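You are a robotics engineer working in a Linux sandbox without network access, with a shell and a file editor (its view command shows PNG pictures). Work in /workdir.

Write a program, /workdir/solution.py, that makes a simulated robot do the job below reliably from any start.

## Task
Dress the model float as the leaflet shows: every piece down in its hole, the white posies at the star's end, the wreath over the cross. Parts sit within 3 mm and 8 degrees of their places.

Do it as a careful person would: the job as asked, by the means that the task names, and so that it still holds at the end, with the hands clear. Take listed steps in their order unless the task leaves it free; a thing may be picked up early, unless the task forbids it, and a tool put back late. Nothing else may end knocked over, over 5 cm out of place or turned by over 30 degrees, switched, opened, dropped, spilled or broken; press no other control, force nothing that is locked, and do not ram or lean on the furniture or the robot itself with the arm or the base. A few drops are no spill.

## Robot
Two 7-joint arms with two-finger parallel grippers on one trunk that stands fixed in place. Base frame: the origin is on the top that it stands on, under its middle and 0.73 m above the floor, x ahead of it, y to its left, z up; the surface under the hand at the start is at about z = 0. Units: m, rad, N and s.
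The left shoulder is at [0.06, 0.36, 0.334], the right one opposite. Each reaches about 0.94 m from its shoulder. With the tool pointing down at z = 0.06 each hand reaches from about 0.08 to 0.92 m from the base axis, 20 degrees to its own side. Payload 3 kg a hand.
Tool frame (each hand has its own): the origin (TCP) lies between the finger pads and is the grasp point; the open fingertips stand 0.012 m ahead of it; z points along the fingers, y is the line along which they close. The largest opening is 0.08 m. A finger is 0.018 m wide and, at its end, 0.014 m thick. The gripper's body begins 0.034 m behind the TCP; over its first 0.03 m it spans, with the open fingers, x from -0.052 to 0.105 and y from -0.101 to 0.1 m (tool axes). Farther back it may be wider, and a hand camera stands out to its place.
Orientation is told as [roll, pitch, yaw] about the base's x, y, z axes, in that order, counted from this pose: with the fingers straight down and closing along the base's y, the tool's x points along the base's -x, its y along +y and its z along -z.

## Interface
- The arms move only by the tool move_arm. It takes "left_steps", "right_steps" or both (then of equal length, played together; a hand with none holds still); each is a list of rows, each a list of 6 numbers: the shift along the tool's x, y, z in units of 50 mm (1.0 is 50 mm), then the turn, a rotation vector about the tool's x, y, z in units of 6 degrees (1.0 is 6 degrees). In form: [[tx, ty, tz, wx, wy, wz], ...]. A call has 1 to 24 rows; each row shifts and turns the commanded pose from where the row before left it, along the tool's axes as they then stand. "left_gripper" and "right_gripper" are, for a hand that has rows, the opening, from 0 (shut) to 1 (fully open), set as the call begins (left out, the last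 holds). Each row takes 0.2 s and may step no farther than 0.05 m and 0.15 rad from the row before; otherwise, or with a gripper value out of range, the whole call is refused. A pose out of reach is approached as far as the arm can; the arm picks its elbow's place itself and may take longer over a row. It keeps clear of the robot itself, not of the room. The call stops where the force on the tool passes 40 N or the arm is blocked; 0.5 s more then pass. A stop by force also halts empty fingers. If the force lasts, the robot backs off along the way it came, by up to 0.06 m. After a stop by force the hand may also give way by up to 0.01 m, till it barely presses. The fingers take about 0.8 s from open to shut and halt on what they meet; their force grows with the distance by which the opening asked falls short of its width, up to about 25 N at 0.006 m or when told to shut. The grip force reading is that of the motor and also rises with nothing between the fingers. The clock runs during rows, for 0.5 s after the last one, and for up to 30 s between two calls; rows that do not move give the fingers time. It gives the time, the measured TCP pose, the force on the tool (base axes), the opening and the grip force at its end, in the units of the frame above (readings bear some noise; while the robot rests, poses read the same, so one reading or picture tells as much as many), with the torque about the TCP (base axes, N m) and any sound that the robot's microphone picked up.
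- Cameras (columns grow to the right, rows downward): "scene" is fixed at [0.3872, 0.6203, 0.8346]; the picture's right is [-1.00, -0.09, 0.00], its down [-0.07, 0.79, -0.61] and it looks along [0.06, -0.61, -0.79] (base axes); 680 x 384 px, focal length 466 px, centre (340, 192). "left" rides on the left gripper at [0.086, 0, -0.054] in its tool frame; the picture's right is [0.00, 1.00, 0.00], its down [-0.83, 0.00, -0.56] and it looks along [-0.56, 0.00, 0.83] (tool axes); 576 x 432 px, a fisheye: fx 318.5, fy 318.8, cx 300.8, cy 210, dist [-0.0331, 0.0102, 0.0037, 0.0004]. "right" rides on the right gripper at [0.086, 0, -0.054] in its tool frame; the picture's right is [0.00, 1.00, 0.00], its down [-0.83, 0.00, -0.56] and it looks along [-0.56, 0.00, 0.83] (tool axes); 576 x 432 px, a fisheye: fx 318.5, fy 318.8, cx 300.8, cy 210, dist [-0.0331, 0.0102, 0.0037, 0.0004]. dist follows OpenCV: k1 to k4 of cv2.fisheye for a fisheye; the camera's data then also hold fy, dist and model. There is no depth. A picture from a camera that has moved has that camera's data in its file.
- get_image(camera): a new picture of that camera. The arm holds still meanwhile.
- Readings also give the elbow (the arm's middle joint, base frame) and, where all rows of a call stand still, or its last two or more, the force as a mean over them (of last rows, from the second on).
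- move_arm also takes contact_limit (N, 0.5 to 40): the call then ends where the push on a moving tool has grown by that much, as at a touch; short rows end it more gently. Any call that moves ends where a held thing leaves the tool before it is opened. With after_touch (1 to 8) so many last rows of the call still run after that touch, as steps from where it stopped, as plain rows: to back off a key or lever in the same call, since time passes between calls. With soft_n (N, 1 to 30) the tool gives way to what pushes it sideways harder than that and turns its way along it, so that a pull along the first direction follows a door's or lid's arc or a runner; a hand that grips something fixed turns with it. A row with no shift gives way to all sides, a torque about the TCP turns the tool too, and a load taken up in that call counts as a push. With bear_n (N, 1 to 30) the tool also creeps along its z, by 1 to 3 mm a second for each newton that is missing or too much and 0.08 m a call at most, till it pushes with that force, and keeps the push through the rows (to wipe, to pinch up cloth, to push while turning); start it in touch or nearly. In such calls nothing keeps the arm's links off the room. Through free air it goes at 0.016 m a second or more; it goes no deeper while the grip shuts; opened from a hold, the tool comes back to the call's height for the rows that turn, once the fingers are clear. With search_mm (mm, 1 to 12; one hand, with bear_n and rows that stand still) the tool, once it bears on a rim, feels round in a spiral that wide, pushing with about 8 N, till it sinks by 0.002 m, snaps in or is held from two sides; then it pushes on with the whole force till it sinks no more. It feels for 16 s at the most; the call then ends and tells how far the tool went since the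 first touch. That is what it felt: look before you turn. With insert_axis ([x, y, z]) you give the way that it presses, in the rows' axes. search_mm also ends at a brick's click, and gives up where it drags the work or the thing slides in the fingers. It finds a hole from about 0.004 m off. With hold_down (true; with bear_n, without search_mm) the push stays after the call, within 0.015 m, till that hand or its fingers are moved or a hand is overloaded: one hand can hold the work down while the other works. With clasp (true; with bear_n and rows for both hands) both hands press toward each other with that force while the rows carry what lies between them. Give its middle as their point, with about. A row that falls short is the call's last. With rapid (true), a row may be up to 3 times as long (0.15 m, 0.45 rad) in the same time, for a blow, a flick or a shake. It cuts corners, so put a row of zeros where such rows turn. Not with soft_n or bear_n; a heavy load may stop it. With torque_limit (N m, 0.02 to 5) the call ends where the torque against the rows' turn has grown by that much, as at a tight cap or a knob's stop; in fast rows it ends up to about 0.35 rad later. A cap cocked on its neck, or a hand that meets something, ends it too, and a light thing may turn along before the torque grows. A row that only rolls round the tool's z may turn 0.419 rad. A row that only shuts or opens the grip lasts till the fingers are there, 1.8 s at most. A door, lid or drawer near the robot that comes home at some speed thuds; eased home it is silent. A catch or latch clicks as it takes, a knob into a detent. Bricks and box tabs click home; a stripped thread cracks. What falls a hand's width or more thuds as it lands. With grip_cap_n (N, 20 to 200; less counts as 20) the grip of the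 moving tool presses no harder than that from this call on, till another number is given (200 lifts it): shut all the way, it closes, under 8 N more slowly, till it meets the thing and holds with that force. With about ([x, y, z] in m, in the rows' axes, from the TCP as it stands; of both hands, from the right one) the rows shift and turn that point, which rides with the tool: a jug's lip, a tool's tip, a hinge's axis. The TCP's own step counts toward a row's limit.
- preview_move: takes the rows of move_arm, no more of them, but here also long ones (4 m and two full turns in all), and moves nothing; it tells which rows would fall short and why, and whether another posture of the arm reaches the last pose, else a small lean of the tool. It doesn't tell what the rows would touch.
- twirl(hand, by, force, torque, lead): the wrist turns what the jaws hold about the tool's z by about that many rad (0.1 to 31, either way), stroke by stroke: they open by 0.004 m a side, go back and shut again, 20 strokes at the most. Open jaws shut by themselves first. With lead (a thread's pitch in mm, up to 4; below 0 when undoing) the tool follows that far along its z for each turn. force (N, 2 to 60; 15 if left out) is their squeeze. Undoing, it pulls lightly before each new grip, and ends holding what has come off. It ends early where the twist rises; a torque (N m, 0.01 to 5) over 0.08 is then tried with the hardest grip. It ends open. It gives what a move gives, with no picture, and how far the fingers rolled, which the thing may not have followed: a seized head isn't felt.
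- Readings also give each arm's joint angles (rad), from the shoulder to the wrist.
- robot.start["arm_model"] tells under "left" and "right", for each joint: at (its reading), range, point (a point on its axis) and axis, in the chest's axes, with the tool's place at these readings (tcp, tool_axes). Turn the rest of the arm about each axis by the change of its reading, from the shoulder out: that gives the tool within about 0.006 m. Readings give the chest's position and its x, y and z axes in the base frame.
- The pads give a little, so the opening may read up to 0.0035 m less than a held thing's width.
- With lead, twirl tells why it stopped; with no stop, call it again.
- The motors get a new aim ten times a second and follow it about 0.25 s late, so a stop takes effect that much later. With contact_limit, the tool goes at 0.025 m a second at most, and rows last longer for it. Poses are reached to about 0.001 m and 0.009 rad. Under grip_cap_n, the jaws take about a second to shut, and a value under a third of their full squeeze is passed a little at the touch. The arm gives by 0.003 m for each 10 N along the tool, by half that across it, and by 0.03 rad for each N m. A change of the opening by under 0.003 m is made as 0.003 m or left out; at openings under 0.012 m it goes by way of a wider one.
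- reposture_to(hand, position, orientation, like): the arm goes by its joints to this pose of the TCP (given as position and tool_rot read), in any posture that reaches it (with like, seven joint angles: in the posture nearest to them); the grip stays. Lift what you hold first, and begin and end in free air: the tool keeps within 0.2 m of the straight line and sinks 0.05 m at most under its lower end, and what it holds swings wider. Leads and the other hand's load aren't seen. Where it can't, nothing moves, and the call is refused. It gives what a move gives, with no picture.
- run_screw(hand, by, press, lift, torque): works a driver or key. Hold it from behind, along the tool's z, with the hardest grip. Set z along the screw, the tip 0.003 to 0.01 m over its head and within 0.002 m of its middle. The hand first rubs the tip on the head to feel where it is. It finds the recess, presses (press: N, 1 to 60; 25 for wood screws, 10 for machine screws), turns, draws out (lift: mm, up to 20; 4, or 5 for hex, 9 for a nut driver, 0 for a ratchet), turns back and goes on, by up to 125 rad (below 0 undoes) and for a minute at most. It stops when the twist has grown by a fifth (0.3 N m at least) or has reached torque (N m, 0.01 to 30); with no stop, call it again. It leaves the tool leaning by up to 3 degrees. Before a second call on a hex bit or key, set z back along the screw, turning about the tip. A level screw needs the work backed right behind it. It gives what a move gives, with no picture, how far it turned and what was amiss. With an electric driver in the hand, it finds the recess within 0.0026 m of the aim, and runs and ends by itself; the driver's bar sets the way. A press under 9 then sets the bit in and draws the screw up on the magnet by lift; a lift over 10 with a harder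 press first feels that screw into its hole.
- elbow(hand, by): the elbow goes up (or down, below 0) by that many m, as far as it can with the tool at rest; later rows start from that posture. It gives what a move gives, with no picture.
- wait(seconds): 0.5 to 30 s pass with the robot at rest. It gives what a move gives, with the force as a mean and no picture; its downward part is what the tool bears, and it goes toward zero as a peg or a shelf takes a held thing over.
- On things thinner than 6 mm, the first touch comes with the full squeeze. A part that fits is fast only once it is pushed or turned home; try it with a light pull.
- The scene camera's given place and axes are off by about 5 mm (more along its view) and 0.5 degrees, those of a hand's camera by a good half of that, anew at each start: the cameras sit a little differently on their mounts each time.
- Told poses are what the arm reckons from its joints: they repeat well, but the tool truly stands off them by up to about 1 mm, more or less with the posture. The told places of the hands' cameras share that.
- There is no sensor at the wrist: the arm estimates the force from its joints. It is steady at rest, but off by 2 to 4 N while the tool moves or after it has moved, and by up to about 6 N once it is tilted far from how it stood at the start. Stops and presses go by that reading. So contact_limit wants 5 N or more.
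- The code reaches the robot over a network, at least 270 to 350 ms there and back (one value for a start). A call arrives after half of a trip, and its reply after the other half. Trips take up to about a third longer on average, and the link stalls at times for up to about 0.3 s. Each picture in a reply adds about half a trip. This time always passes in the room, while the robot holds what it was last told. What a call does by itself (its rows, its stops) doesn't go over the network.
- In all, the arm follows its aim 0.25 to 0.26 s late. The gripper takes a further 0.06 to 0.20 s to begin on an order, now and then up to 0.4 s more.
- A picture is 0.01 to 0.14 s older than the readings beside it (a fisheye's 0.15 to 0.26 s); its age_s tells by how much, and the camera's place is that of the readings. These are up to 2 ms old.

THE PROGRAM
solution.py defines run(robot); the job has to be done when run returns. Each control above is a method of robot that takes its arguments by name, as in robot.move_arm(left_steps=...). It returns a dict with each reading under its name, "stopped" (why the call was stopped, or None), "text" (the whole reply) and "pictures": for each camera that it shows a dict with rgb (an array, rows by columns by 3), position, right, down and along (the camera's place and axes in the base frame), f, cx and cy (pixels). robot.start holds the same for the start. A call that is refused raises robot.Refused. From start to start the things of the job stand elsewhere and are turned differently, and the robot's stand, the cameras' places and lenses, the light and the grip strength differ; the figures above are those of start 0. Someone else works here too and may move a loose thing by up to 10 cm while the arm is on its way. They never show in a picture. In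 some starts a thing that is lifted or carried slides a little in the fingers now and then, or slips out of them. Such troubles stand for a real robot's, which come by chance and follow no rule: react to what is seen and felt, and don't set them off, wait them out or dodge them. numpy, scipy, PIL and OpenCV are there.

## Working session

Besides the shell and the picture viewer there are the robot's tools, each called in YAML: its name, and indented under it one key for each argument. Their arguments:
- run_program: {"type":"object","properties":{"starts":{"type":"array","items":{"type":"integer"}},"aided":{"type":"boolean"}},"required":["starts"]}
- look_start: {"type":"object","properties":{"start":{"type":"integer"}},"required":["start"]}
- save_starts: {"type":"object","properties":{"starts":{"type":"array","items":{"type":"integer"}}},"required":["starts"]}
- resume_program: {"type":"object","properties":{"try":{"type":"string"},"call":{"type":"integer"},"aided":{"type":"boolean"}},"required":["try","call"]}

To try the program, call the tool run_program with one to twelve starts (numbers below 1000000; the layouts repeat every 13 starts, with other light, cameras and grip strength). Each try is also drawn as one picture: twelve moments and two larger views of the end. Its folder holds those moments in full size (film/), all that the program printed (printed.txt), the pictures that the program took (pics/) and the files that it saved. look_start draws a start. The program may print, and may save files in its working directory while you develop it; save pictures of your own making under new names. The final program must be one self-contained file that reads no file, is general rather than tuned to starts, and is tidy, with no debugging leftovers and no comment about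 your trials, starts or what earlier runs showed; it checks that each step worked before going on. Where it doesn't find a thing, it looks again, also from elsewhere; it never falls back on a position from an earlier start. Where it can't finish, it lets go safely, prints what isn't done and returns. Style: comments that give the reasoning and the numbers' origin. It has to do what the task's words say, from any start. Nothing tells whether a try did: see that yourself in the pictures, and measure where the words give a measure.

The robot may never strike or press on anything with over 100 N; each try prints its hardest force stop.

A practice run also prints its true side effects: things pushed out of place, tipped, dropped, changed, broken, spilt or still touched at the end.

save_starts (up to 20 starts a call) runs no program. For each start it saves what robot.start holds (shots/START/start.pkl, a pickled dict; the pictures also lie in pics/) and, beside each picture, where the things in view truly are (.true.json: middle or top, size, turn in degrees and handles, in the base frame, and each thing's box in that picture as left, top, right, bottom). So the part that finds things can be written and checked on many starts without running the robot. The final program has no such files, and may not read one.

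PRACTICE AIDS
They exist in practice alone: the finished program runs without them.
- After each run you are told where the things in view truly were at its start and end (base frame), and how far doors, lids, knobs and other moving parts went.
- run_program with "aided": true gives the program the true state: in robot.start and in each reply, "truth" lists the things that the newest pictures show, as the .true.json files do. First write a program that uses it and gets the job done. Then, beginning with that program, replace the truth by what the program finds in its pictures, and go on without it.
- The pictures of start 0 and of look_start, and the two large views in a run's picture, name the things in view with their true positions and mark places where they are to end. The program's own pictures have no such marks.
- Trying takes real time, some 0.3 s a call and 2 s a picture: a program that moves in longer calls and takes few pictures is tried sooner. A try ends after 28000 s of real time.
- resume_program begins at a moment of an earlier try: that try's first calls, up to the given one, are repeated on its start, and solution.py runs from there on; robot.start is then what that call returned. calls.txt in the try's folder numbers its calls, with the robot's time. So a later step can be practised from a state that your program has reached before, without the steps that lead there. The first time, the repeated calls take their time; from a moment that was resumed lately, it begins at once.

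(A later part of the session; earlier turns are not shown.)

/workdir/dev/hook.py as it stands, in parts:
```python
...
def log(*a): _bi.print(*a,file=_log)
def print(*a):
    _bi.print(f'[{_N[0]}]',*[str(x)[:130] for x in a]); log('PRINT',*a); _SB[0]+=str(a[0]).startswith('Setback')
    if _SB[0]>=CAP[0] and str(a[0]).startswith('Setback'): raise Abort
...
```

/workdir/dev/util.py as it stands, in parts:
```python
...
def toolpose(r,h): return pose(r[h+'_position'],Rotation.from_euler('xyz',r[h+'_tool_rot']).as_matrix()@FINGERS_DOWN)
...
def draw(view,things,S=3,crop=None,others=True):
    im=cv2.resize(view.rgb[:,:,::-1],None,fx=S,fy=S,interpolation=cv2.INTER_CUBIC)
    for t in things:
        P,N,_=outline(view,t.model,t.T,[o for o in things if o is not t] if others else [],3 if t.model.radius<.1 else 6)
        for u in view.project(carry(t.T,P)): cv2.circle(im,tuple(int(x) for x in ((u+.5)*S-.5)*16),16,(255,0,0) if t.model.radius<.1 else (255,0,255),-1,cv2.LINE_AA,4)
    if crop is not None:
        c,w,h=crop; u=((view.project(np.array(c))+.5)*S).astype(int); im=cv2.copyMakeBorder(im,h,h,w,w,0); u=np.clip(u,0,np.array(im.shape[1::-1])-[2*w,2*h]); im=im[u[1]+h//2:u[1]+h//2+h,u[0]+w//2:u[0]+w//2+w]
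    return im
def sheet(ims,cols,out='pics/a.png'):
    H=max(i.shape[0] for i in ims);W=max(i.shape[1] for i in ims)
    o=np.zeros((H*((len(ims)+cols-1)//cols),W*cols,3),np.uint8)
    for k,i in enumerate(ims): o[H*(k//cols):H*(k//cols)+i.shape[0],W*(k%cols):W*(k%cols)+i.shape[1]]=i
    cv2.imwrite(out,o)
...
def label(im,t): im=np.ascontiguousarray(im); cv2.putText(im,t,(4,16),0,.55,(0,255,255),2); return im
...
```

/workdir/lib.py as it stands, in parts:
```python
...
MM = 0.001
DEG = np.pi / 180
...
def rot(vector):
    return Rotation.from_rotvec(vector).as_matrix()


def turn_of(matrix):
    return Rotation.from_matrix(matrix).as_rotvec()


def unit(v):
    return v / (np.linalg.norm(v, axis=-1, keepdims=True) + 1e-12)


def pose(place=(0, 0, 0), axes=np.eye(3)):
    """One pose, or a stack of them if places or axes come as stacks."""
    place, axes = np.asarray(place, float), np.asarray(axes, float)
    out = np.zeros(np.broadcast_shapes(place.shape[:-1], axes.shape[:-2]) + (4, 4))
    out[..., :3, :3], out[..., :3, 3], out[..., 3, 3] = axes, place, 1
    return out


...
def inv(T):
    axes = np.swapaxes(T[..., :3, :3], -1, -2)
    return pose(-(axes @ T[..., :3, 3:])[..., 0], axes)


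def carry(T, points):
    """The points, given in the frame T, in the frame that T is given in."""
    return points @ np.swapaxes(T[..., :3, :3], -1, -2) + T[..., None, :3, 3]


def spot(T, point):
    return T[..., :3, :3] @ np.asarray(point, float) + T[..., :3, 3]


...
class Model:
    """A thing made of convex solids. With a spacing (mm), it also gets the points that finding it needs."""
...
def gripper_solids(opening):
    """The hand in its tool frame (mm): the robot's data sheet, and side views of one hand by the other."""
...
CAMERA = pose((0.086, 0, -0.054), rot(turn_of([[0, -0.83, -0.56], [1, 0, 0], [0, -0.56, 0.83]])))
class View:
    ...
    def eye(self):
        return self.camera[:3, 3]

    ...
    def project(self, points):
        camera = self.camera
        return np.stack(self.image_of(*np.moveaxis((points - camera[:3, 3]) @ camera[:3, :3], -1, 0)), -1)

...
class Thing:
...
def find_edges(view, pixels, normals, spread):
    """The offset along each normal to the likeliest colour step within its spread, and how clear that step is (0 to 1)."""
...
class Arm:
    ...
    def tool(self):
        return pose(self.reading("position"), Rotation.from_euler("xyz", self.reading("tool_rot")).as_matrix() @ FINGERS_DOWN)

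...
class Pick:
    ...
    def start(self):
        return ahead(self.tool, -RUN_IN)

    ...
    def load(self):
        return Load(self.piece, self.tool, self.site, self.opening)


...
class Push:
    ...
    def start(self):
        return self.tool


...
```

```bash
cd /workdir && sed -n 100,112p runs/016_start0/log.txt | cut -c1-220; echo ...; sed -n 208,272p runs/016_start0/log.txt | cut -c1-220
```

```text
      fit find_load knocker n106 s0.64 w0.65 d[ 0.8  1.  -0. ] r[0.  0.  0.7] true-err [ 0.4  1.7 -0.8]
      load knocker [ 0.5 -1.3 23.3] [ 0.  0. -1.] s0.64
> seat right knocker@[   0. -127.] 
    [62] t116 r move n8 [596.2 -11.5 181.2] q [ 0.5  0.4  0.1  1.9 -0.1  0.8 -1.7] F [ 1.  0. -1.] w0.0 stopped in row 5 (right hand): the held thing left the tool  
PRINT Setback: the right hand didn't get to its aim: stopped in row 5 (right hand): the held thing left the tool; the commanded pose is now the measured one.
> survey
    [64] t118 r move n4 [596.  -12.3 321.4] q [ 0.5  0.3  0.1  1.7 -0.1  1.1 -1.7] F [ 1.  0. -2.] w0.0   
    [65] t121 r repo n0 [ 565.5 -597.8  396.5] q [-0.3  0.  -0.1  1.9 -0.   1.3 -0.8] F [1. 2. 0.] w0.0   
    [66] t123 l repo n0 [310.3 301.4 302.9] q [ 0.1 -0.6 -0.   2.7  0.1  1.5  0.2] F [ 2.  1. -2.] w80.1   
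    [67] look left v022
    [68] t126 l repo n0 [474.7  52.8 303.5] q [0.4 0.  0.1 2.2 0.6 1.2 1.1] F [ 1. -1. -1.] w80.1   
    [69] look left v023
    [70] t129 l repo n0 [462.7 -24.8 302.8] q [0.6 0.4 0.1 1.5 0.  1.8 0.1] F [-0.  1.  0.] w80.1   
...
      fit find_load mound n183 s0.72 w0.68 d[-1.2  2.6  0. ] r[-0.  -0.   0.5] 
      load mound [-2.5 -1.6 13.6] [ 0. -0. -1.] s0.72
    [135] t231 r move n1 grip=0.76 [448.1 -24.5 121.6] q [ 0.4  0.3  0.3  2.4 -0.2  0.5 -1.8] F [1. 1. 0.] w60.5   
    [136] t232 r move n5 [447.8 -24.5 171.5] q [ 0.4  0.2  0.3  2.4 -0.1  0.6 -1.8] F [ 1.  0. -1.] w60.5   
    [137] look right v041
      fit seat mound n177 s0.81 w0.80 d[ 0.8 -0.2 -0. ] r[ 0.   0.  -0.2] 
  chose <knocker [635. -67.  28.] right head23 m9.0 tilt0 op19 sk0 ptilt0> 0.7s
> take <knocker [635. -67.  28.] right head23 m9.0 tilt0 op19 sk0 ptilt0> 
    [139] t237 r move n7 grip=1.0 [641.7 -74.2 142.5] q [ 0.3  0.5  0.1  1.9 -0.3  0.7 -1.7] F [ 1.  0. -0.] w79.5   
    [140] look right v042
      fit confirm float n240 s0.59 w0.53 d[ 0. -1. -0.] r[ 0.  0. -0.] true-err [0.8 1.3 0. ]
      fit confirm board n86 s0.67 w0.64 d[-2.3  1.9  0. ] r[-0.  0. -0.] 
      fit measure white posy n57 s0.70 w0.69 d[-0.3  0.4  0. ] r[-0.  -0.   1.8] true-err [ 0.9  2.5 -0.8]
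      fit measure lantern n144 s0.56 w0.59 d[-1.6 -1.5  0. ] r[-0.   0.  -0.4] true-err [-0.8  0.5 -0.5]
      fit measure candlestick n122 s0.66 w0.67 d[-0.4 -0.1  0. ] r[-0.  -0.  -0.2] true-err [0.4 1.7 0. ]
      fit measure taper n41 s0.86 w0.87 d[-2.7 -0.6  0. ] r[-0.  -0.  -0.7] true-err [-1.4  1.4 -1.2]
      fit measure taper n44 s0.87 w0.88 d[-1.3  0.1  0. ] r[ 0.  -0.  -1.5] true-err [ 0.2  2.  -1.3]
      fit measure knocker n121 s0.69 w0.71 d[-0.8  0.3  0. ] r[-0.   0.  -0.4] true-err [ 0.6  2.1 -1. ]
  chose <knocker [632. -65.  28.] right head23 m9.0 tilt0 op19 sk0 ptilt0> 0.6s
    [142] t241 r move n5 grip=0.24 [631.6 -64.3  97.6] q [ 0.3  0.6  0.2  1.8 -0.2  0.7 -1.7] F [ 0. -0. -1.] w18.8   
    [143] look right v043
      fit confirm float n150 s0.47 w0.47 d[ 0.3 -1.8 -0. ] r[0.  0.  0.8] true-err [ 1.1 -0.4  0. ]
      fit confirm board n68 s0.64 w0.60 d[-0.   0.2  0. ] r[-0.   0.  -0.1] 
      fit measure white posy n58 s0.71 w0.70 d[0.1 0.2 0. ] r[-0.  -0.   1.4] true-err [ 0.9  2.7 -0.8]
      fit measure lantern n181 s0.55 w0.56 d[-0.5 -0.2  0. ] r[ 0.   0.  -0.6] true-err [-1.4  0.5 -0.5]
      fit measure candlestick n124 s0.66 w0.67 d[ 0.  -0.1  0. ] r[-0.  -0.  -0.2] true-err [0.4 1.7 0. ]
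      fit measure taper n87 s0.82 w0.82 d[-0.3 -0.2  0. ] r[-0. -0. -1.] true-err [-1.7  1.4 -1.2]
      fit measure taper n106 s0.82 w0.75 d[-0.2 -0.   0. ] r[-0.  -0.  -0.5] true-err [ 0.   2.2 -1.3]
      fit measure knocker n151 s0.63 w0.65 d[-0.3  0.1 -0. ] r[-0.  -0.   0.1] true-err [ 0.4  2.3 -1. ]
    [145] t245 r move n4 cont=6 [630.6 -64.5  43. ] q [ 0.3  0.7  0.2  1.8 -0.2  0.6 -1.7] F [ 1. -0.  1.] w18.8   
    [146] t246 r move n1 grip=0.0 [630.6 -64.4  42.7] q [ 0.3  0.7  0.2  1.8 -0.2  0.6 -1.7] F [ 1. -0.  1.] w12.0   
    [147] t248 r move n6 [630.7 -64.7  72.6] q [ 0.3  0.7  0.2  1.8 -0.2  0.7 -1.8] F [ 1.  0. -0.] w12.0   
    [148] look right v044
      fit find_load knocker n104 s0.39 w0.36 d[0.1 0.7 0. ] r[ 0. -0.  1.] true-err [-0.8  1.4 -0.1]
      load knocker [ 0.4 -0.6 22.7] [-0.  0. -1.] s0.39
> lay_down right
    [150] t251 r move n4 [630.4 -66.3 212.9] q [ 0.2  0.4  0.3  1.8 -0.1  0.9 -1.8] F [ 1.  1. -1.] w12.0   
    [151] t254 r repo n0 [ 588.2 -431.4  212.3] q [-0.1  0.1 -0.   2.4 -0.   0.6 -3. ] F [ 3. -0. -0.] w12.0   
    [153] t255 r move n1 [ 588.6 -431.   198.4] q [-0.1  0.1 -0.   2.4 -0.   0.5 -3. ] F [ 1. -1. -0.] w12.0   
    [154] look right v045
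      fit find_load knocker n105 s0.76 w0.73 d[0.6 1.7 0. ] r[-0.   0.   0.7] true-err [-0.   1.9 -1. ]
      load knocker [ 1.  -1.8 22.7] [-0.  0. -1.] s0.76
      fit confirm float n117 s0.69 w0.71 d[ 3.5 -0.5 -0. ] r[ 0.   0.  -0.7] true-err [ 4.6 -0.9  0. ]
      fit confirm board n76 s0.73 w0.70 d[ 1.1  1.7 -0. ] r[-0.   0.  -0.2] 
    [155] t260 r repo n0 [ 549.8 -418.6   55.2] q [-0.1  0.4  0.   2.4  0.   0.4 -0.7] F [2. 1. 0.] w12.0   
    [157] t262 r move n1 cont=6 [ 550.1 -418.2   35.5] q [-0.1  0.4  0.   2.4  0.   0.3 -0.7] F [ 0. -0. -0.] w12.0   
    [158] t263 r move n1 grip=0.24 [ 550.1 -418.2   35.6] q [-0.1  0.4  0.   2.4  0.   0.3 -0.7] F [ 0. -0.  0.] w19.0   
    [159] t266 r move n7 [ 549.9 -418.1   75.3] q [-0.1  0.3  0.   2.4  0.   0.4 -0.7] F [ 1. -0. -2.] w19.0   
> search [ 550. -420.   21.] 
    [161] t268 r move n4 [ 550.  -418.6  255.5] q [-0.1 -0.1  0.   2.3  0.   0.9 -0.7] F [ 1.  1. -1.] w19.0   
    [162] t271 r repo n0 [ 547.4 -381.3  255.1] q [-0.2 -0.1  0.   2.3  0.3  0.9  1.2] F [ 1.  0. -0.] w19.0   
    [164] t273 r move n1 grip=1.0 [ 548.3 -381.8  246.6] q [-0.2 -0.   0.   2.3  0.3  0.9  1.2] F [1. 1. 1.] w79.8   
    [165] look right v046
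    [166] t276 r repo n0 [ 524.9 -417.   240. ] q [-0.1  0.   0.   2.3 -0.   1.1 -0. ] F [1. 1. 1.] w79.8   
    [168] t278 r move n1 grip=1.0 [ 525.3 -416.2  209.5] q [-0.1  0.1  0.   2.3 -0.   1.   0. ] F [1. 1. 0.] w79.8   
    [169] look right v047
    [171] t280 r move n2 [ 525.1 -416.5  269.8] q [-0.1 -0.   0.   2.2  0.   1.2  0. ] F [ 1.  1. -2.] w79.8   
    [172] t282 r repo n0 [ 537.9 -459.9  270. ] q [-0.1 -0.1 -0.   2.3 -0.3  1.  -1.2] F [-1.  1. -1.] w79.8   
    [174] t284 r move n1 grip=1.0 [ 537.5 -459.7  254.1] q [-0.1 -0.1 -0.   2.3 -0.3  0.9 -1.2] F [-0. -0. -0.] w79.8   
    [175] look right v048
      fit confirm float n69 s0.65 w0.70 d[-3.3  1.6 -0. ] r[ 0.   0.  -0.3] true-err [1.3 0.8 0. ]
      fit confirm board n181 s0.73 w0.74 d[-0.5 -0.3 -0. ] r[ 0.  0. -0.] 
      fit confirm board n12 s0.74 w0.80 d[-1.4  0.1  0. ] r[-0.   0.  -0.4] 
  searched: missing {} ['knocker[ 550. -417.   20.]FREE 0.70']
  chose <knocker [ 550. -417.   20.] right head23 m9.0 tilt1 op19 sk0 ptilt1> 0.5s
```

```bash
cd /workdir && export OMP_NUM_THREADS=1 OPENBLAS_NUM_THREADS=1 && grep -h -E 'mount' runs/016_*/log.txt; for s in 0 3 7 8; do echo s$s; grep -E '^      load' runs/016_start$s/log.txt | awk '{print}' | cut -c1-80 | awk 'NR%3==0' | head -14; done; cat > dev/t20.py <<'E'
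from dev.util import *
import glob
for s in (0,3,7):
    run=f'016_start{s}'; fs=sorted(glob.glob(f'runs/{run}/v*.pkl'))
    for n in range(len(fs),len(fs)-3,-1):
        v=rv(run,n)
        print(s,n,[(t['name'],t['centre'],t['tilt']) for t in v.p['truth'] if t['centre'][2]>.08][:9]); break
E
python -m dev.t20
```

```text
  mount [ 1.2 -1.7 -2.1] [ 0.43  0.01 -0.03]
  mount [-0.7 -1.3 -2.4] [ 0.18  0.1  -0.07]
  mount [ 1.  -0.4 -0.3] [-0.03  0.19 -0.53]
  mount [ 3.  -1.6 -0.3] [ 0.01  0.25 -0.43]
  mount [-0.4  4.8 -6.9] [ 0.22 -0.09  0.08]
  mount [ 1.9 -0.8  0.6] [0.16 0.1  0.02]
  mount [ 1.7 -0.1  0.5] [ 0.18 -0.1   0.09]
  mount [ 1.  -2.5 -0.3] [-0.18 -0.04 -0.01]
s0
      load mound [-3.1 -1.7 13.5] [ 0.  0. -1.] s0.78
      load mound [-2.5 -1.6 13.6] [ 0. -0. -1.] s0.72
      load knocker [-0.7  0.7 22.9] [-0.  0. -1.] s0.72
      load knocker [ 0.3 -1.6 21.8] [ 0.07  0.01 -1.  ] s0.59
      load candlestick [ 1.5 -1.7 31.4] [-0.01  0.   -1.  ] s0.68
      load candlestick [-0.  -1.3 31.3] [-0.01  0.   -1.  ] s0.62
      load taper [-0.  -1.  33.9] [-0.  0. -1.] s0.38
      load cross [  0.4  -0.4 105.6] [-0. -0. -1.] s0.64
      load cross [ -0.    0.2 105.6] [-0. -0. -1.] s0.60
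      load wreath [-0.7 -0.1 14.4] [ 0. -0. -1.] s0.75
      load wreath [ 0.6 -0.2 14.5] [ 0.  0. -1.] s0.68
s3
      load mound [ 0.7  0.1 14.5] [ 0. -0. -1.] s0.81
      load knocker [-3.9  0.8  5.3] [-1.   -0.01 -0.  ] s0.71
      load knocker [-1.3 -1.1 22.8] [ 0. -0. -1.] s0.73
      load knocker [-1.  -1.1 22.8] [ 0. -0. -1.] s0.49
      load candlestick [-0.2  1.2 31.1] [-0. -0. -1.] s0.71
      load taper [ 0.5  1.1 33.9] [-0.  0. -1.] s0.59
      load taper [ 0.8  1.1 33.9] [ 0.  0. -1.] s0.68
      load cross [  1.   -0.1 106.2] [-0.  0. -1.] s0.67
      load cross [  1.    0.4 106.2] [-0. -0. -1.] s0.58
      load cross [  0.7   0.7 106.2] [-0.  0. -1.] s0.60
      load cross [  4.9   0.3 104.9] [-0.04  0.   -1.  ] s0.68
      load wreath [-0.1 -0.3 13.7] [ 0. -0. -1.] s0.76
      load wreath [-0.4 -0.9 13.7] [ 0.01  0.   -1.  ] s0.72
      load wreath [ 1.   0.8 14. ] [-0. -0. -1.] s0.76
s7
      load knocker [-1.3 -1.  23.5] [ 0.  0. -1.] s0.76
      load mound [-3.2 -1.7 14.8] [ 0.17 -0.   -0.98] s0.71
      load mound [-2.9 -1.7 14.8] [ 0.17 -0.   -0.98] s0.74
      load candlestick [-1.1 -0.8 31.1] [-0. -0. -1.] s0.54
      load candlestick [-1.  -1.5 31.1] [-0. -0. -1.] s0.53
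      load taper [-0.6 -1.9 34.2] [-0.  0. -1.] s0.60
      load cross [ -1.2   1.1 106.8] [ 0. -0. -1.] s0.63
      load cross [ -0.6   0.9 106.8] [ 0.  0. -1.] s0.63
      load wreath [ 1.1  0.6 14.7] [ 0. -0. -1.] s0.71
      load wreath [-0.1  0.8 14.7] [ 0.  0. -1.] s0.75
      load wreath [-0.9 -0.4 13.6] [-0. -0. -1.] s0.72
s8
      load knocker [2.3 1.6 9.8] [-0.67 -0.    0.74] s0.83
      load knocker [-4.5 -0.2 22.9] [ 0.21 -0.   -0.98] s0.53
0 94 [('brass knocker', [0.535, 0.067, 0.089], 0), ('gilt candlestick', [0.521, 0.005, 0.122], 0), ('little taper', [0.52, 0.004, 0.166], 0), ('wooden cross', [0.446, -0.025, 0.185], 0), ('yellow wreath', [0.447, -0.024, 0.228], 0)]
3 126 [('brass knocker', [0.341, -0.032, 0.089], 0), ('gilt candlestick', [0.372, 0.025, 0.122], 0), ('little taper', [0.373, 0.025, 0.166], 0), ('wooden cross', [0.451, 0.031, 0.185], 0), ('yellow wreath', [0.452, 0.03, 0.228], 0)]
7 140 [('brass knocker', [0.515, 0.127, 0.089], 0), ('gilt candlestick', [0.497, 0.065, 0.122], 0), ('little taper', [0.497, 0.066, 0.166], 0), ('wooden cross', [0.42, 0.042, 0.185], 0), ('yellow wreath', [0.42, 0.041, 0.228], 0)]
```

```bash
cd /workdir && export OMP_NUM_THREADS=1 OPENBLAS_NUM_THREADS=1 && cat > dev/t21.py <<'E'
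from dev.util import *
def fing(v,S=4):
    m=Model(gripper_solids(v.opening)[:6],spacing=None)
    v.behind_hand=lambda rays,margin: np.full(len(rays),np.inf)
    return draw(v,[Thing('f',m,v.tool)],S,crop=(spot(v.tool,(0,0,-.004)),620,420),others=False)
ims=[]
for run,ns in (('016_start0',(43,44,42)),('016_start7',(1,25,26))):
    for n in ns:
        v=rv(run,n); ims.append(label(fing(v),f'{run} {n} {v.side} w{v.opening*1e3:.1f}'))
sheet(ims,3)
E
python -m dev.t21
```

```text
(no output)
```

View /workdir/pics/a.png

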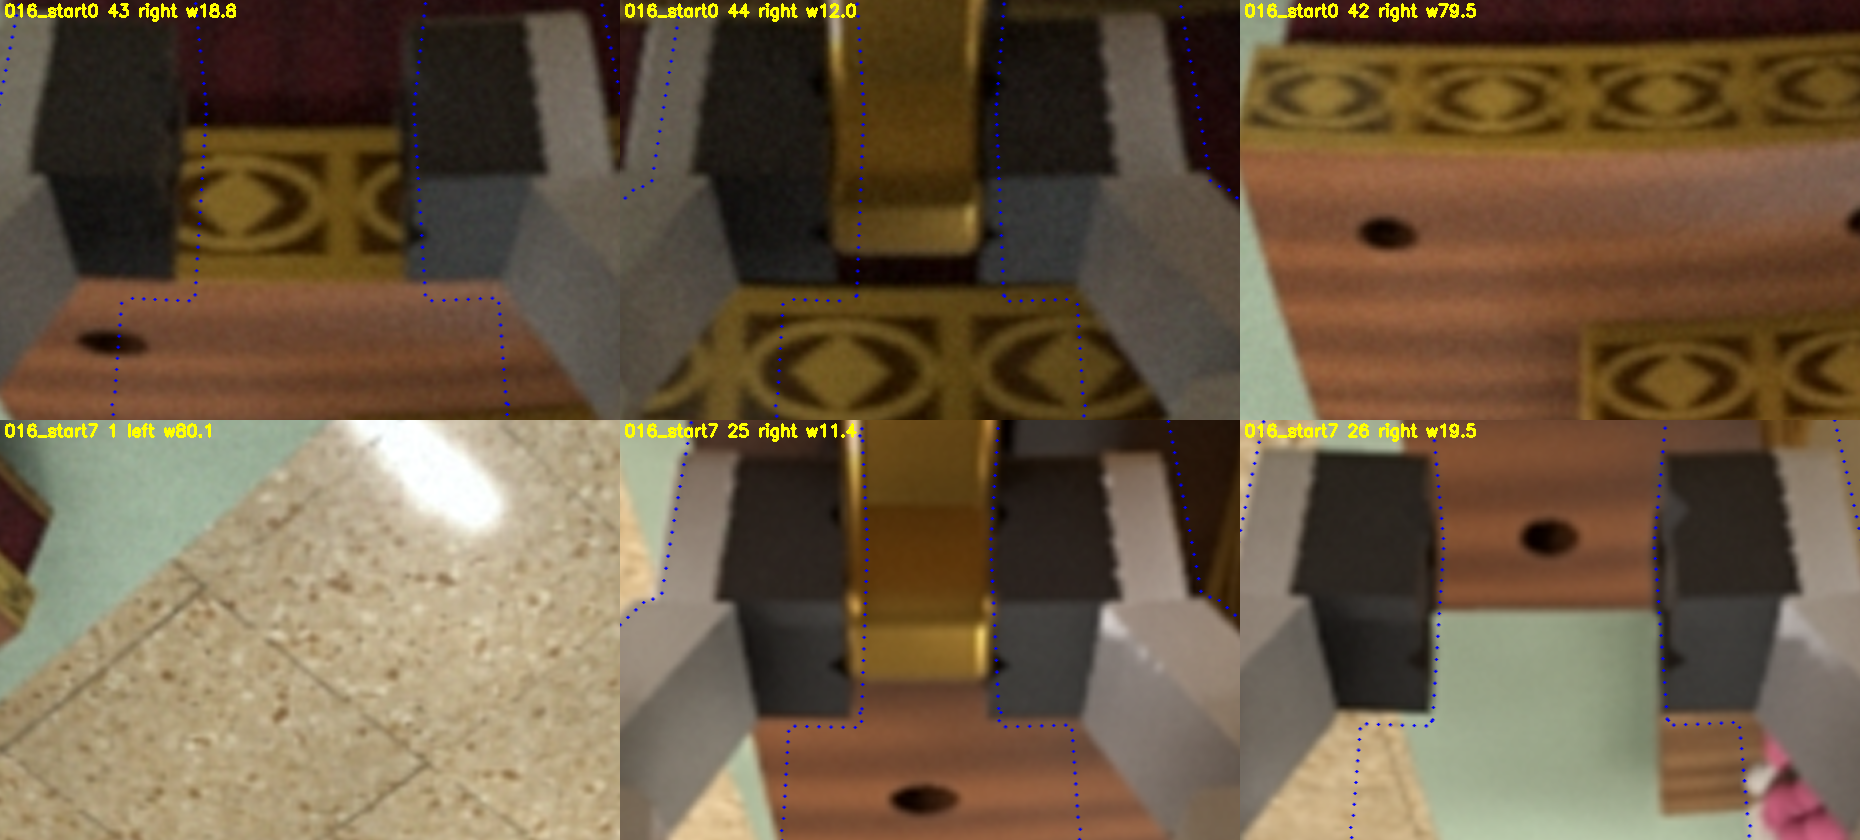

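```bash
cd /workdir && export OMP_NUM_THREADS=1 OPENBLAS_NUM_THREADS=1 && cat > dev/t22.py <<'E'
from dev.util import *
import glob
# residuals of pad edges, per camera, with the calibrated mount
def edges(half,a=8.8,t=10,b=-8):
    E={}
    for s in (-1,1):
        E['tip',s]=([(a,s*(half+y),t) for y in (1.5,3,4.5,6)],(0,1,0))
        E['back',s]=([(-a,s*(half+y),b) for y in (1.5,2.5,3.5,4.5)],(0,1,0))
        E['far',s]=([(-a,s*half,z) for z in (-6,-3,0,3,6)],(0,0,1))
        E['end',s]=([(x,s*half,t) for x in (-5,-2,1,4,7)],(1,0,0))
    return E
R=[]
ims=[]
for d in sorted(glob.glob('runs/01[56]_*')):
    run=d[5:]; last={}
    for n in (19,20,21,22,23,24,25,26,27,28,29,30):
        try: v=rv(run,n); last[v.side]=v.mount
        except Exception: pass
    V=[rv(run,n) for n in range(1,19)]
    for v in V[12:]:
        pass
    last.setdefault('right',V[17].mount if V[17].side=='right' else None)
    for side in ('left','right'):
        vs=[v for v in V if v.side==side]
        import re
        ms=re.findall(r'mount \[(.*?)\] \[(.*?)\]',open(d+'/log.txt').read())
        if len(ms)<2: continue
        m=ms[side=='left']; M=pose(np.array(m[0].split(),float)*MM,rot(np.array(m[1].split(),float)*DEG))
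        out={}
        for v in vs:
            v.mount=M
            for k,(P,D) in edges(v.opening*500).items():
                P=carry(v.tool,np.array(P)*MM); px=v.project(P); al=unit(v.project(P+v.tool[:3,:3]@np.array(D)*1e-4)-px); nr=al[:,::-1]*(1,-1)
                miss,cl=find_edges(v,px,nr,np.full(len(P),4.))
                out.setdefault(k,[]).extend(miss[cl>.5])
        r=[np.median(out[k]) for k in out]; R.append(r)
        print(run,side[0],len(vs),'w%.1f'%(vs[0].opening*1e3),np.round(r,1),np.round([np.median(np.abs(np.array(out[k])-np.median(out[k]))) for k in out],1))
        if len(ims)<2:
            v=vs[1]; im=cv2.resize(v.rgb[:,:,::-1],None,fx=5,fy=5,interpolation=cv2.INTER_CUBIC)
            for k,(P,D) in edges(v.opening*500).items():
                for u in v.project(carry(v.tool,np.array(P)*MM)): cv2.circle(im,tuple(int(x) for x in (u+.5)*5),2,(0,0,255),-1)
            c=(v.project(v.tool[:3,3])*5).astype(int); ims.append(im[c[1]-230:c[1]+230,c[0]-850:c[0]+850])
print(list(out)); print(np.mean(R,0),np.std(R,0)); sheet(ims,1)
E
python -m dev.t22
```

```text
015_start0 l 9 w80.1 [ 0.6  4.6 -0.5 -3.9  0.4  4.9 -3.5  0.9] [1.6 2.9 2.8 1.6 1.2 3.3 1.6 2.9]
015_start0 r 9 w80.1 [-2.7  4.  -1.3 -0.1 -3.2  3.5 -0.7 -1. ] [2.1 2.6 2.  3.6 2.2 2.3 2.9 1.5]
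015_start10 l 9 w80.0 [-1.   2.8  1.2 -0.8 -1.2  2.8  0.6  2.2] [1.9 2.4 1.6 1.  1.9 1.5 1.5 1.5]
015_start10 r 9 w80.0 [-0.5  3.9 -0.3 -2.7 -0.7  3.3 -2.   0.2] [1.7 3.2 2.5 1.3 2.2 3.1 1.6 1.7]
015_start12 l 9 w80.0 [-2.3  4.5 -1.3 -2.4 -2.4  4.5 -0.5  0.3] [1.1 0.6 1.7 1.3 1.  0.5 1.9 1. ]
015_start12 r 9 w80.0 [-1.   5.   1.4 -1.  -0.9  5.  -0.3  2.1] [1.1 2.6 0.9 0.9 0.6 3.1 2.2 0.8]
015_start2 l 9 w80.0 [-2.6  2.9 -1.7 -2.9 -4.8  2.4 -0.8 -1.2] [2.6 1.2 2.1 2.4 1.6 1.4 2.6 1.6]
015_start2 r 9 w80.0 [-0.6  2.9  1.9  0.2 -0.2  2.6  2.3  3.2] [1.9 2.9 1.8 1.4 1.6 2.1 1.3 2.2]
015_start5 l 9 w80.0 [-5.3  2.4  1.8  1.2 -5.5  1.6  2.8  2.3] [1.5 0.7 3.  1.9 2.  1.  1.9 2.6]
015_start5 r 9 w80.0 [ 0.4  3.4  4.6  0.6 -0.5  4.4 -0.5  4. ] [2.  2.1 1.6 2.8 1.7 2.2 2.8 2.1]
015_start8 l 9 w80.1 [-2.9  4.4  1.4 -1.6 -1.9  4.8 -0.4  1.9] [1.6 1.4 1.1 1.2 1.5 1.6 1.4 1.2]
015_start8 r 9 w80.1 [-0.2  4.4  0.8 -3.3  0.3  4.  -1.5  2.6] [1.7 2.2 1.9 1.8 1.6 3.3 1.6 2.1]
016_start0 l 9 w80.1 [ 1.2  3.9 -0.6 -3.9  0.3  4.7 -3.   0.5] [1.  3.4 2.8 2.  0.9 2.8 2.1 3.2]
016_start0 r 9 w80.1 [-2.1  3.5 -1.4 -0.7 -3.6  3.2 -0.6 -1.5] [2.4 2.7 2.  3.5 1.6 2.6 2.8 1.1]
016_start3 l 9 w79.9 [-3.5  3.6  2.6  0.2 -3.6  1.3  1.6  3.3] [2.6 0.6 1.2 1.6 1.8 1.2 2.3 1.3]
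016_start3 r 9 w79.9 [ 1.1  3.8  0.4 -3.   1.2  0.6 -1.4  1.4] [0.6 2.5 1.6 1.7 0.6 2.9 2.  2.3]
016_start7 l 9 w80.1 [-0.3  3.   2.6 -0.1 -0.5  3.7  1.7  3.6] [1.2 3.1 1.1 1.5 1.  3.  1.9 1.4]
016_start7 r 9 w80.1 [-0.9  3.  -0.1 -1.9 -0.7  3.3 -2.5 -0.1] [2.  1.5 1.2 1.4 1.3 2.6 0.9 1.5]
016_start8 l 9 w80.1 [-3.2  4.2  1.7 -0.5 -3.   4.3  0.2  1.9] [1.5 0.9 0.8 1.3 1.  0.9 1.8 1.2]
016_start8 r 9 w80.1 [ 0.6  4.5 -0.2 -3.9  0.9  4.1 -1.6  1.1] [0.7 4.1 1.8 2.  0.7 4.3 1.8 2.3]
[('tip', -1), ('back', -1), ('far', -1), ('end', -1), ('tip', 1), ('back', 1), ('far', 1), ('end', 1)]
[-1.26  3.73  0.64 -1.52 -1.48  3.45 -0.51  1.38] [1.7  0.71 1.6  1.6  1.87 1.23 1.65 1.57]
```

View /workdir/pics/a.png

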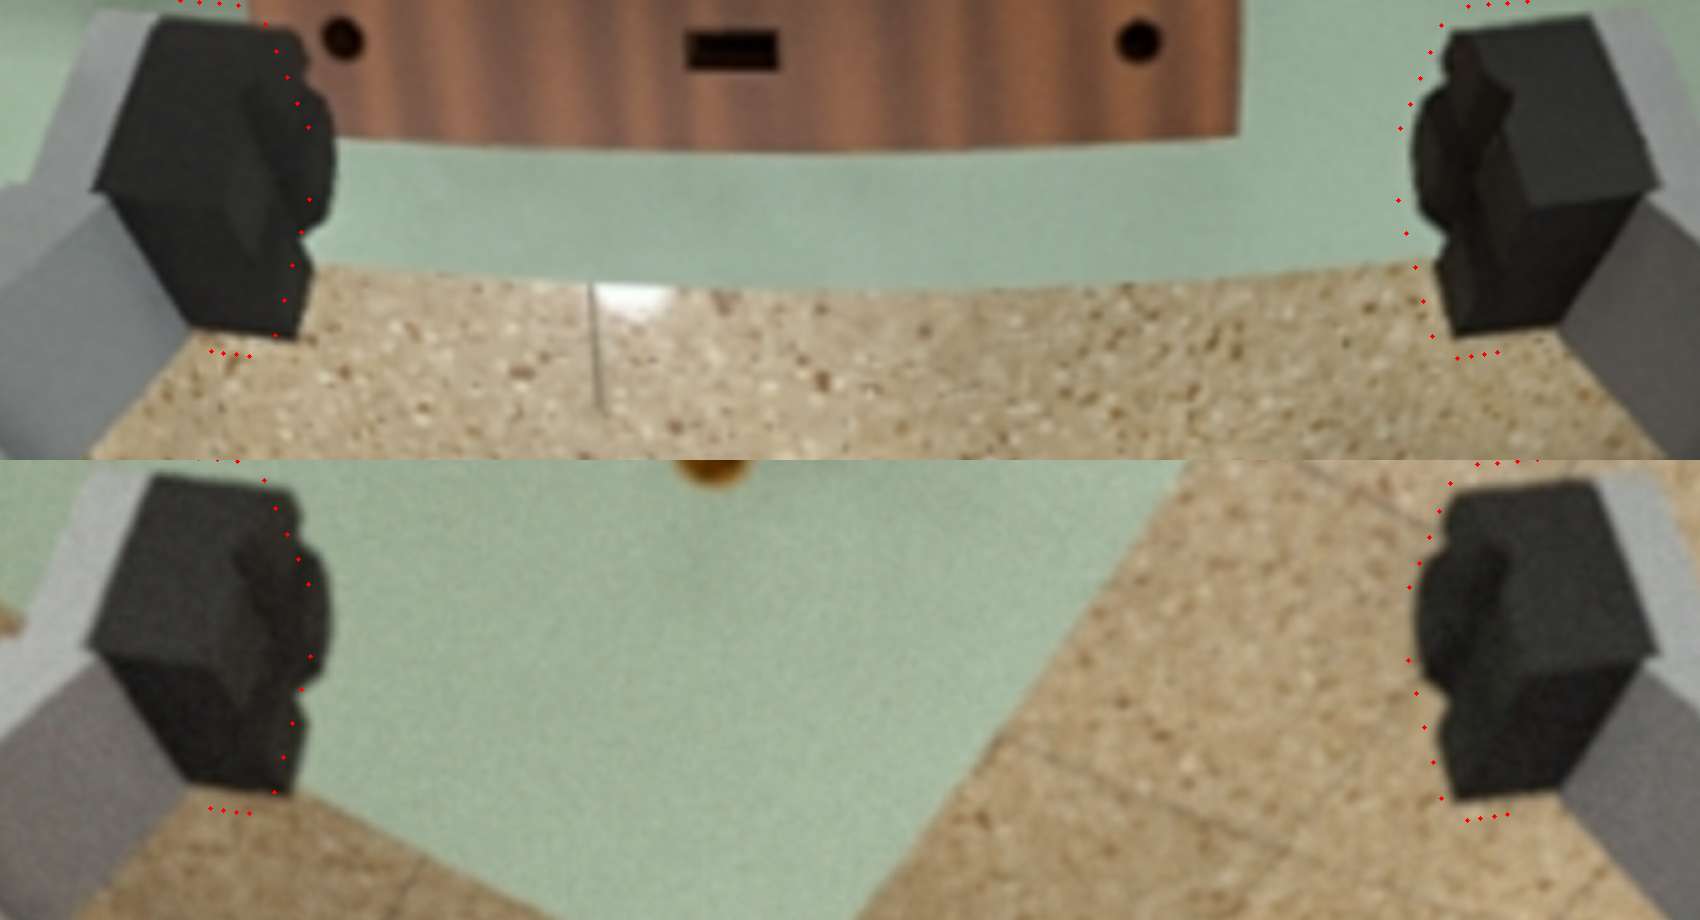

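```bash
cd /workdir && export OMP_NUM_THREADS=1 OPENBLAS_NUM_THREADS=1 && cat > dev/t23.py <<'E'
from dev.util import *
run='016_start0'
for n in list(range(1,22))+list(range(36,50)):
    v=rv(run,n); D=inv(CAMERA)@inv(v.tool)@v.told; E=inv(v.tool)@v.told@inv(CAMERA)
    print(n,v.side[0],(E[:3,3]*1e3).round(2),(turn_of(E[:3,:3])/DEG).round(2),v.p.get('age_s'))
print([k for k in v.p])
E
python -m dev.t23; sed -n 1,12p runs/016_start0/calls.txt | cut -c1-200; sed -n 1,14p runs/016_start0/log.txt | cut -c1-200
```

```text
1 l [0.36 1.58 0.34] [-0.03 -0.21 -0.06] 0.222
2 l [-0.45  1.31 -0.84] [ 0.19 -0.27  0.09] 0.206
3 l [1.08 0.16 0.41] [-0.06 -0.24  0.  ] 0.208
4 l [ 0.88 -1.1   0.58] [ 0.02 -0.1  -0.08] 0.212
5 l [ 1.02 -1.06  0.74] [-0.05 -0.1   0.1 ] 0.223
6 l [1.02 0.57 0.25] [-0.17 -0.26  0.06] 0.213
7 r [-1.39  0.03 -1.17] [-0.08 -0.3   0.08] 0.205
8 r [-0.51  1.33  0.13] [-0.09 -0.33  0.07] 0.202
9 r [0.08 1.96 0.27] [ 0.06 -0.28 -0.05] 0.203
10 r [-0.16  1.46  0.43] [-0.11 -0.13 -0.02] 0.184
11 r [-1.96  0.21 -1.11] [-0.08 -0.35  0.14] 0.207
12 r [-0.95 -1.33 -0.16] [ 0.05 -0.21  0.15] 0.185
13 r [0.36 1.6  0.25] [-0.09 -0.34  0.  ] 0.202
14 r [-1.73  0.44 -0.85] [-0.02 -0.33  0.06] 0.188
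15 r [-0.47 -1.87  0.07] [ 0.04 -0.23  0.19] 0.191
16 l [ 0.5  -1.81  0.38] [ 0.08 -0.11  0.02] 0.204
17 l [1.2  0.45 0.42] [-0.1  -0.21  0.04] 0.208
18 l [-0.55  1.8  -0.13] [-0.04 -0.31  0.13] 0.234
19 r [-0.39 -1.42  0.22] [ 0.12 -0.13  0.01] 0.191
20 r [-0.57 -2.13 -0.21] [ 0.1  -0.19  0.02] 0.182
21 r [-0.45 -1.47  0.46] [ 0.12 -0.21  0.04] 0.178
36 r [ 1.52 -0.11  0.47] [-0.05 -0.13  0.07] 0.198
37 r [-0.35 -1.7  -0.15] [ 0.13 -0.2  -0.01] 0.2
38 r [ 0.26 -1.65 -0.07] [ 0.15 -0.13  0.07] 0.197
39 r [ 0.02 -1.96 -0.03] [ 0.01 -0.2   0.  ] 0.202
40 r [-0.12 -1.62  0.2 ] [-0.   -0.18  0.01] 0.205
41 r [ 0.32 -1.88  0.01] [ 0.11 -0.17  0.01] 0.207
42 r [-0.71 -1.11  0.14] [ 0.06 -0.16  0.06] 0.206
43 r [-0.68 -1.53  0.06] [ 0.07 -0.21  0.04] 0.178
44 r [-0.48 -1.78  0.08] [ 0.1  -0.24  0.02] 0.19
45 r [ 0.36 -1.93 -0.01] [ 0.07 -0.19  0.05] 0.196
46 r [1.06 1.08 0.45] [-0.04 -0.12  0.05] 0.189
47 r [-0.68  1.19 -0.27] [-0.12 -0.22  0.01] 0.177
48 r [-1.69 -0.45 -0.87] [ 0.01 -0.25 -0.02] 0.205
49 r [ 0.26  1.31 -0.35] [-0.08 -0.4  -0.01] 0.188
['position', 'right', 'down', 'along', 'f', 'cx', 'cy', 'fy', 'dist', 'model', 'age_s', 'rgb', 'reading', 'truth', 'mount', 'white', 'side', 'load', 'things']
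1 3.2 s reposture_to
2 5.6 s reposture_to
3 5.9 s get_image
4 8.4 s reposture_to
5 8.7 s get_image
6 9.3 s preview_move
7 10.4 s move_arm
8 12.7 s reposture_to
9 13.0 s preview_move
10 14.0 s move_arm
11 14.3 s get_image
12 17.0 s reposture_to
> survey
    OTHER POSTURE [-0.18  0.   -0.26  1.9   0.    1.25 -0.79] [-0.44  0.    0.    1.9   0.    1.25 -0.78]
    [1] t3 r repo n0 [ 567.1 -595.3  396.1] q [-0.2  0.  -0.3  1.9  0.   1.2 -0.8] F [ 2. -1. -0.] w80.1   
    [2] t6 l repo n0 [310.7 299.9 302.9] q [ 0.2 -0.6  0.   2.7  0.1  1.5  0.1] F [ 0.  0. -1.] w80.1   
    [3] look left v001
    [4] t8 l repo n0 [479.   48.7 302.6] q [0.3 0.1 0.1 2.1 0.6 1.3 1. ] F [ 5.  1. -0.] w80.1   
    [5] look left v002
    [7] t10 l move n1 [478.9  49.5 333. ] q [0.3 0.  0.1 2.1 0.6 1.3 1. ] F [ 4.  0. -2.] w80.1   
    [8] t13 l repo n0 [459.3 -29.  332.3] q [ 0.7  0.4  0.1  1.4 -0.1  1.9  0. ] F [ 0.  1. -1.] w80.1   
    [10] t14 l move n1 grip=1.0 [459.  -28.9 303.7] q [ 0.7  0.5  0.1  1.5 -0.   1.8  0. ] F [-1.  1. -2.] w80.1   
    [11] look left v003
    [12] t17 l repo n0 [409.3  36.7 302.8] q [ 0.7 -0.1  0.2  2.3 -0.4  1.1 -1. ] F [ 0.  0. -0.] w80.1   
    [13] look left v004
    [14] t20 l repo n0 [152.1 113.5 302.9] q [ 1.1 -0.4  0.2  2.6 -0.1  1.6 -0.3] F [-1.  1. -1.] w80.1   
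```

```bash
cd /workdir && export OMP_NUM_THREADS=1 OPENBLAS_NUM_THREADS=1 && cat > dev/t23.py <<'E'
from dev.util import *
import glob
for run in ('016_start0','016_start3','016_start7','016_start8','015_start5'):
  for side in ('left','right'):
    A=[];B=[];W=[];P=[]
    for n in range(1,min(100,len(glob.glob(f'runs/{run}/v*.pkl')))):
        v=rv(run,n)
        if v.side!=side: continue
        R=v.tool[:3,:3]; A.append(np.c_[R,np.eye(3)]); B.append(v.told[:3,3]-v.tool[:3,3]); W.append(turn_of(v.told[:3,:3]@CAMERA[:3,:3].T@R.T)); P.append(v.tool[:3,3])
    A=np.vstack(A);B=np.concatenate(B); x=np.linalg.lstsq(A,B,rcond=None)[0]; w=np.linalg.lstsq(A,np.concatenate(W),rcond=None)[0]
    print(run,side[0],len(P),'cam in tool',(x[:3]*1e3).round(2),'base off',(x[3:]*1e3).round(2),'res',((A@x-B).reshape(-1,3).std(0)*1e3).round(2),'| rot',(w/DEG).round(2),((A@w-np.concatenate(W)).reshape(-1,3).std(0)/DEG).round(2))
for s in range(6):
    st=load(f'shots/{s}/start.pkl')
    for h in ('left','right'):
        T=toolpose(st,h); p=st['pictures'][h]; m=st['arm_model'][h]
        print(s,h,((np.array(p['position'])-spot(T,(0.086,0,-.054)))*1e3).round(1),'model tcp - reading',((np.array(m['tcp'])+st['chest position']-T[:3,3])*1e3).round(1))
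E
python -m dev.t23
```

```text
016_start0 l 17 cam in tool [ 86.33   0.06 -54.55] base off [-0.81  1.44 -0.75] res [0.26 0.16 0.25] | rot [ 0.01 -0.19  0.11  0.06 -0.08  0.06] [0.05 0.07 0.08]
016_start0 r 76 cam in tool [ 86.16  -0.06 -54.11] base off [ 0.83  1.28 -0.47] res [0.27 0.2  0.22] | rot [-0.01 -0.22 -0.01  0.05 -0.07 -0.04] [0.04 0.04 0.05]
016_start3 l 23 cam in tool [ 86.18   0.01 -54.3 ] base off [-0.82 -1.29 -0.45] res [0.23 0.26 0.18] | rot [ 0.02 -0.21  0.02 -0.05 -0.06  0.  ] [0.1  0.06 0.09]
016_start3 r 76 cam in tool [ 86.22  -0.05 -53.99] base off [-1.6   0.14 -0.32] res [0.17 0.22 0.21] | rot [-0.01 -0.22  0.05 -0.09 -0.06  0.06] [0.04 0.04 0.05]
016_start7 l 30 cam in tool [ 86.56   0.   -54.87] base off [-1.48  0.08 -1.13] res [0.25 0.27 0.22] | rot [-0.05 -0.21  0.18 -0.    0.04  0.24] [0.06 0.06 0.13]
016_start7 r 69 cam in tool [ 86.4   -0.03 -53.88] base off [-0.63  1.35 -0.34] res [0.22 0.3  0.31] | rot [-0.   -0.21  0.05 -0.01  0.03  0.1 ] [0.05 0.04 0.06]
016_start8 l 29 cam in tool [ 86.16   0.05 -54.2 ] base off [-0.17 -1.1  -0.23] res [0.31 0.23 0.24] | rot [ 0.04 -0.22  0.02  0.1   0.09 -0.02] [0.06 0.1  0.09]
016_start8 r 27 cam in tool [ 86.     0.01 -53.87] base off [-1.11 -0.39 -0.2 ] res [0.27 0.29 0.22] | rot [-0.01 -0.2   0.08  0.09  0.07  0.06] [0.07 0.07 0.08]
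015_start5 l 38 cam in tool [ 86.12   0.03 -54.09] base off [ 0.5  -1.32 -0.22] res [0.23 0.23 0.21] | rot [ 0.   -0.24 -0.   -0.09  0.    0.06] [0.06 0.05 0.07]
015_start5 r 61 cam in tool [ 86.17   0.02 -54.  ] base off [-1.07 -1.13 -0.3 ] res [0.24 0.24 0.2 ] | rot [ 0.   -0.21  0.01 -0.05 -0.02  0.04] [0.05 0.04 0.06]
0 left [-0.8  1.1 -0.2] model tcp - reading [ 0.   0.  -0.2]
0 right [ 0.9  1.9 -0.5] model tcp - reading [ 0.   0.2 -0.1]
1 left [-1.2  0.3  0.4] model tcp - reading [ 0.  -0.1  0.2]
1 right [-0.2  1.  -0.4] model tcp - reading [ 0.2 -0.1 -0.1]
2 left [ 1.2 -0.2 -0.3] model tcp - reading [ 0.  -0.1  0. ]
2 right [ 0.4 -1.5 -0.4] model tcp - reading [0.1 0.1 0. ]
3 left [-1.  -1.3 -0.1] model tcp - reading [-0.1  0.1 -0.2]
3 right [-1.9  0.3 -0.2] model tcp - reading [-0.1  0.3 -0.1]
4 left [-1.1 -0.5  0.1] model tcp - reading [-0.3  0.1  0. ]
4 right [-1.5  0.4  0.1] model tcp - reading [-0.4 -0.1  0.1]
5 left [ 0.5 -1.2 -0.3] model tcp - reading [ 0.4  0.2 -0.1]
5 right [-1.5 -1.1 -0.3] model tcp - reading [0.1 0.3 0. ]
```

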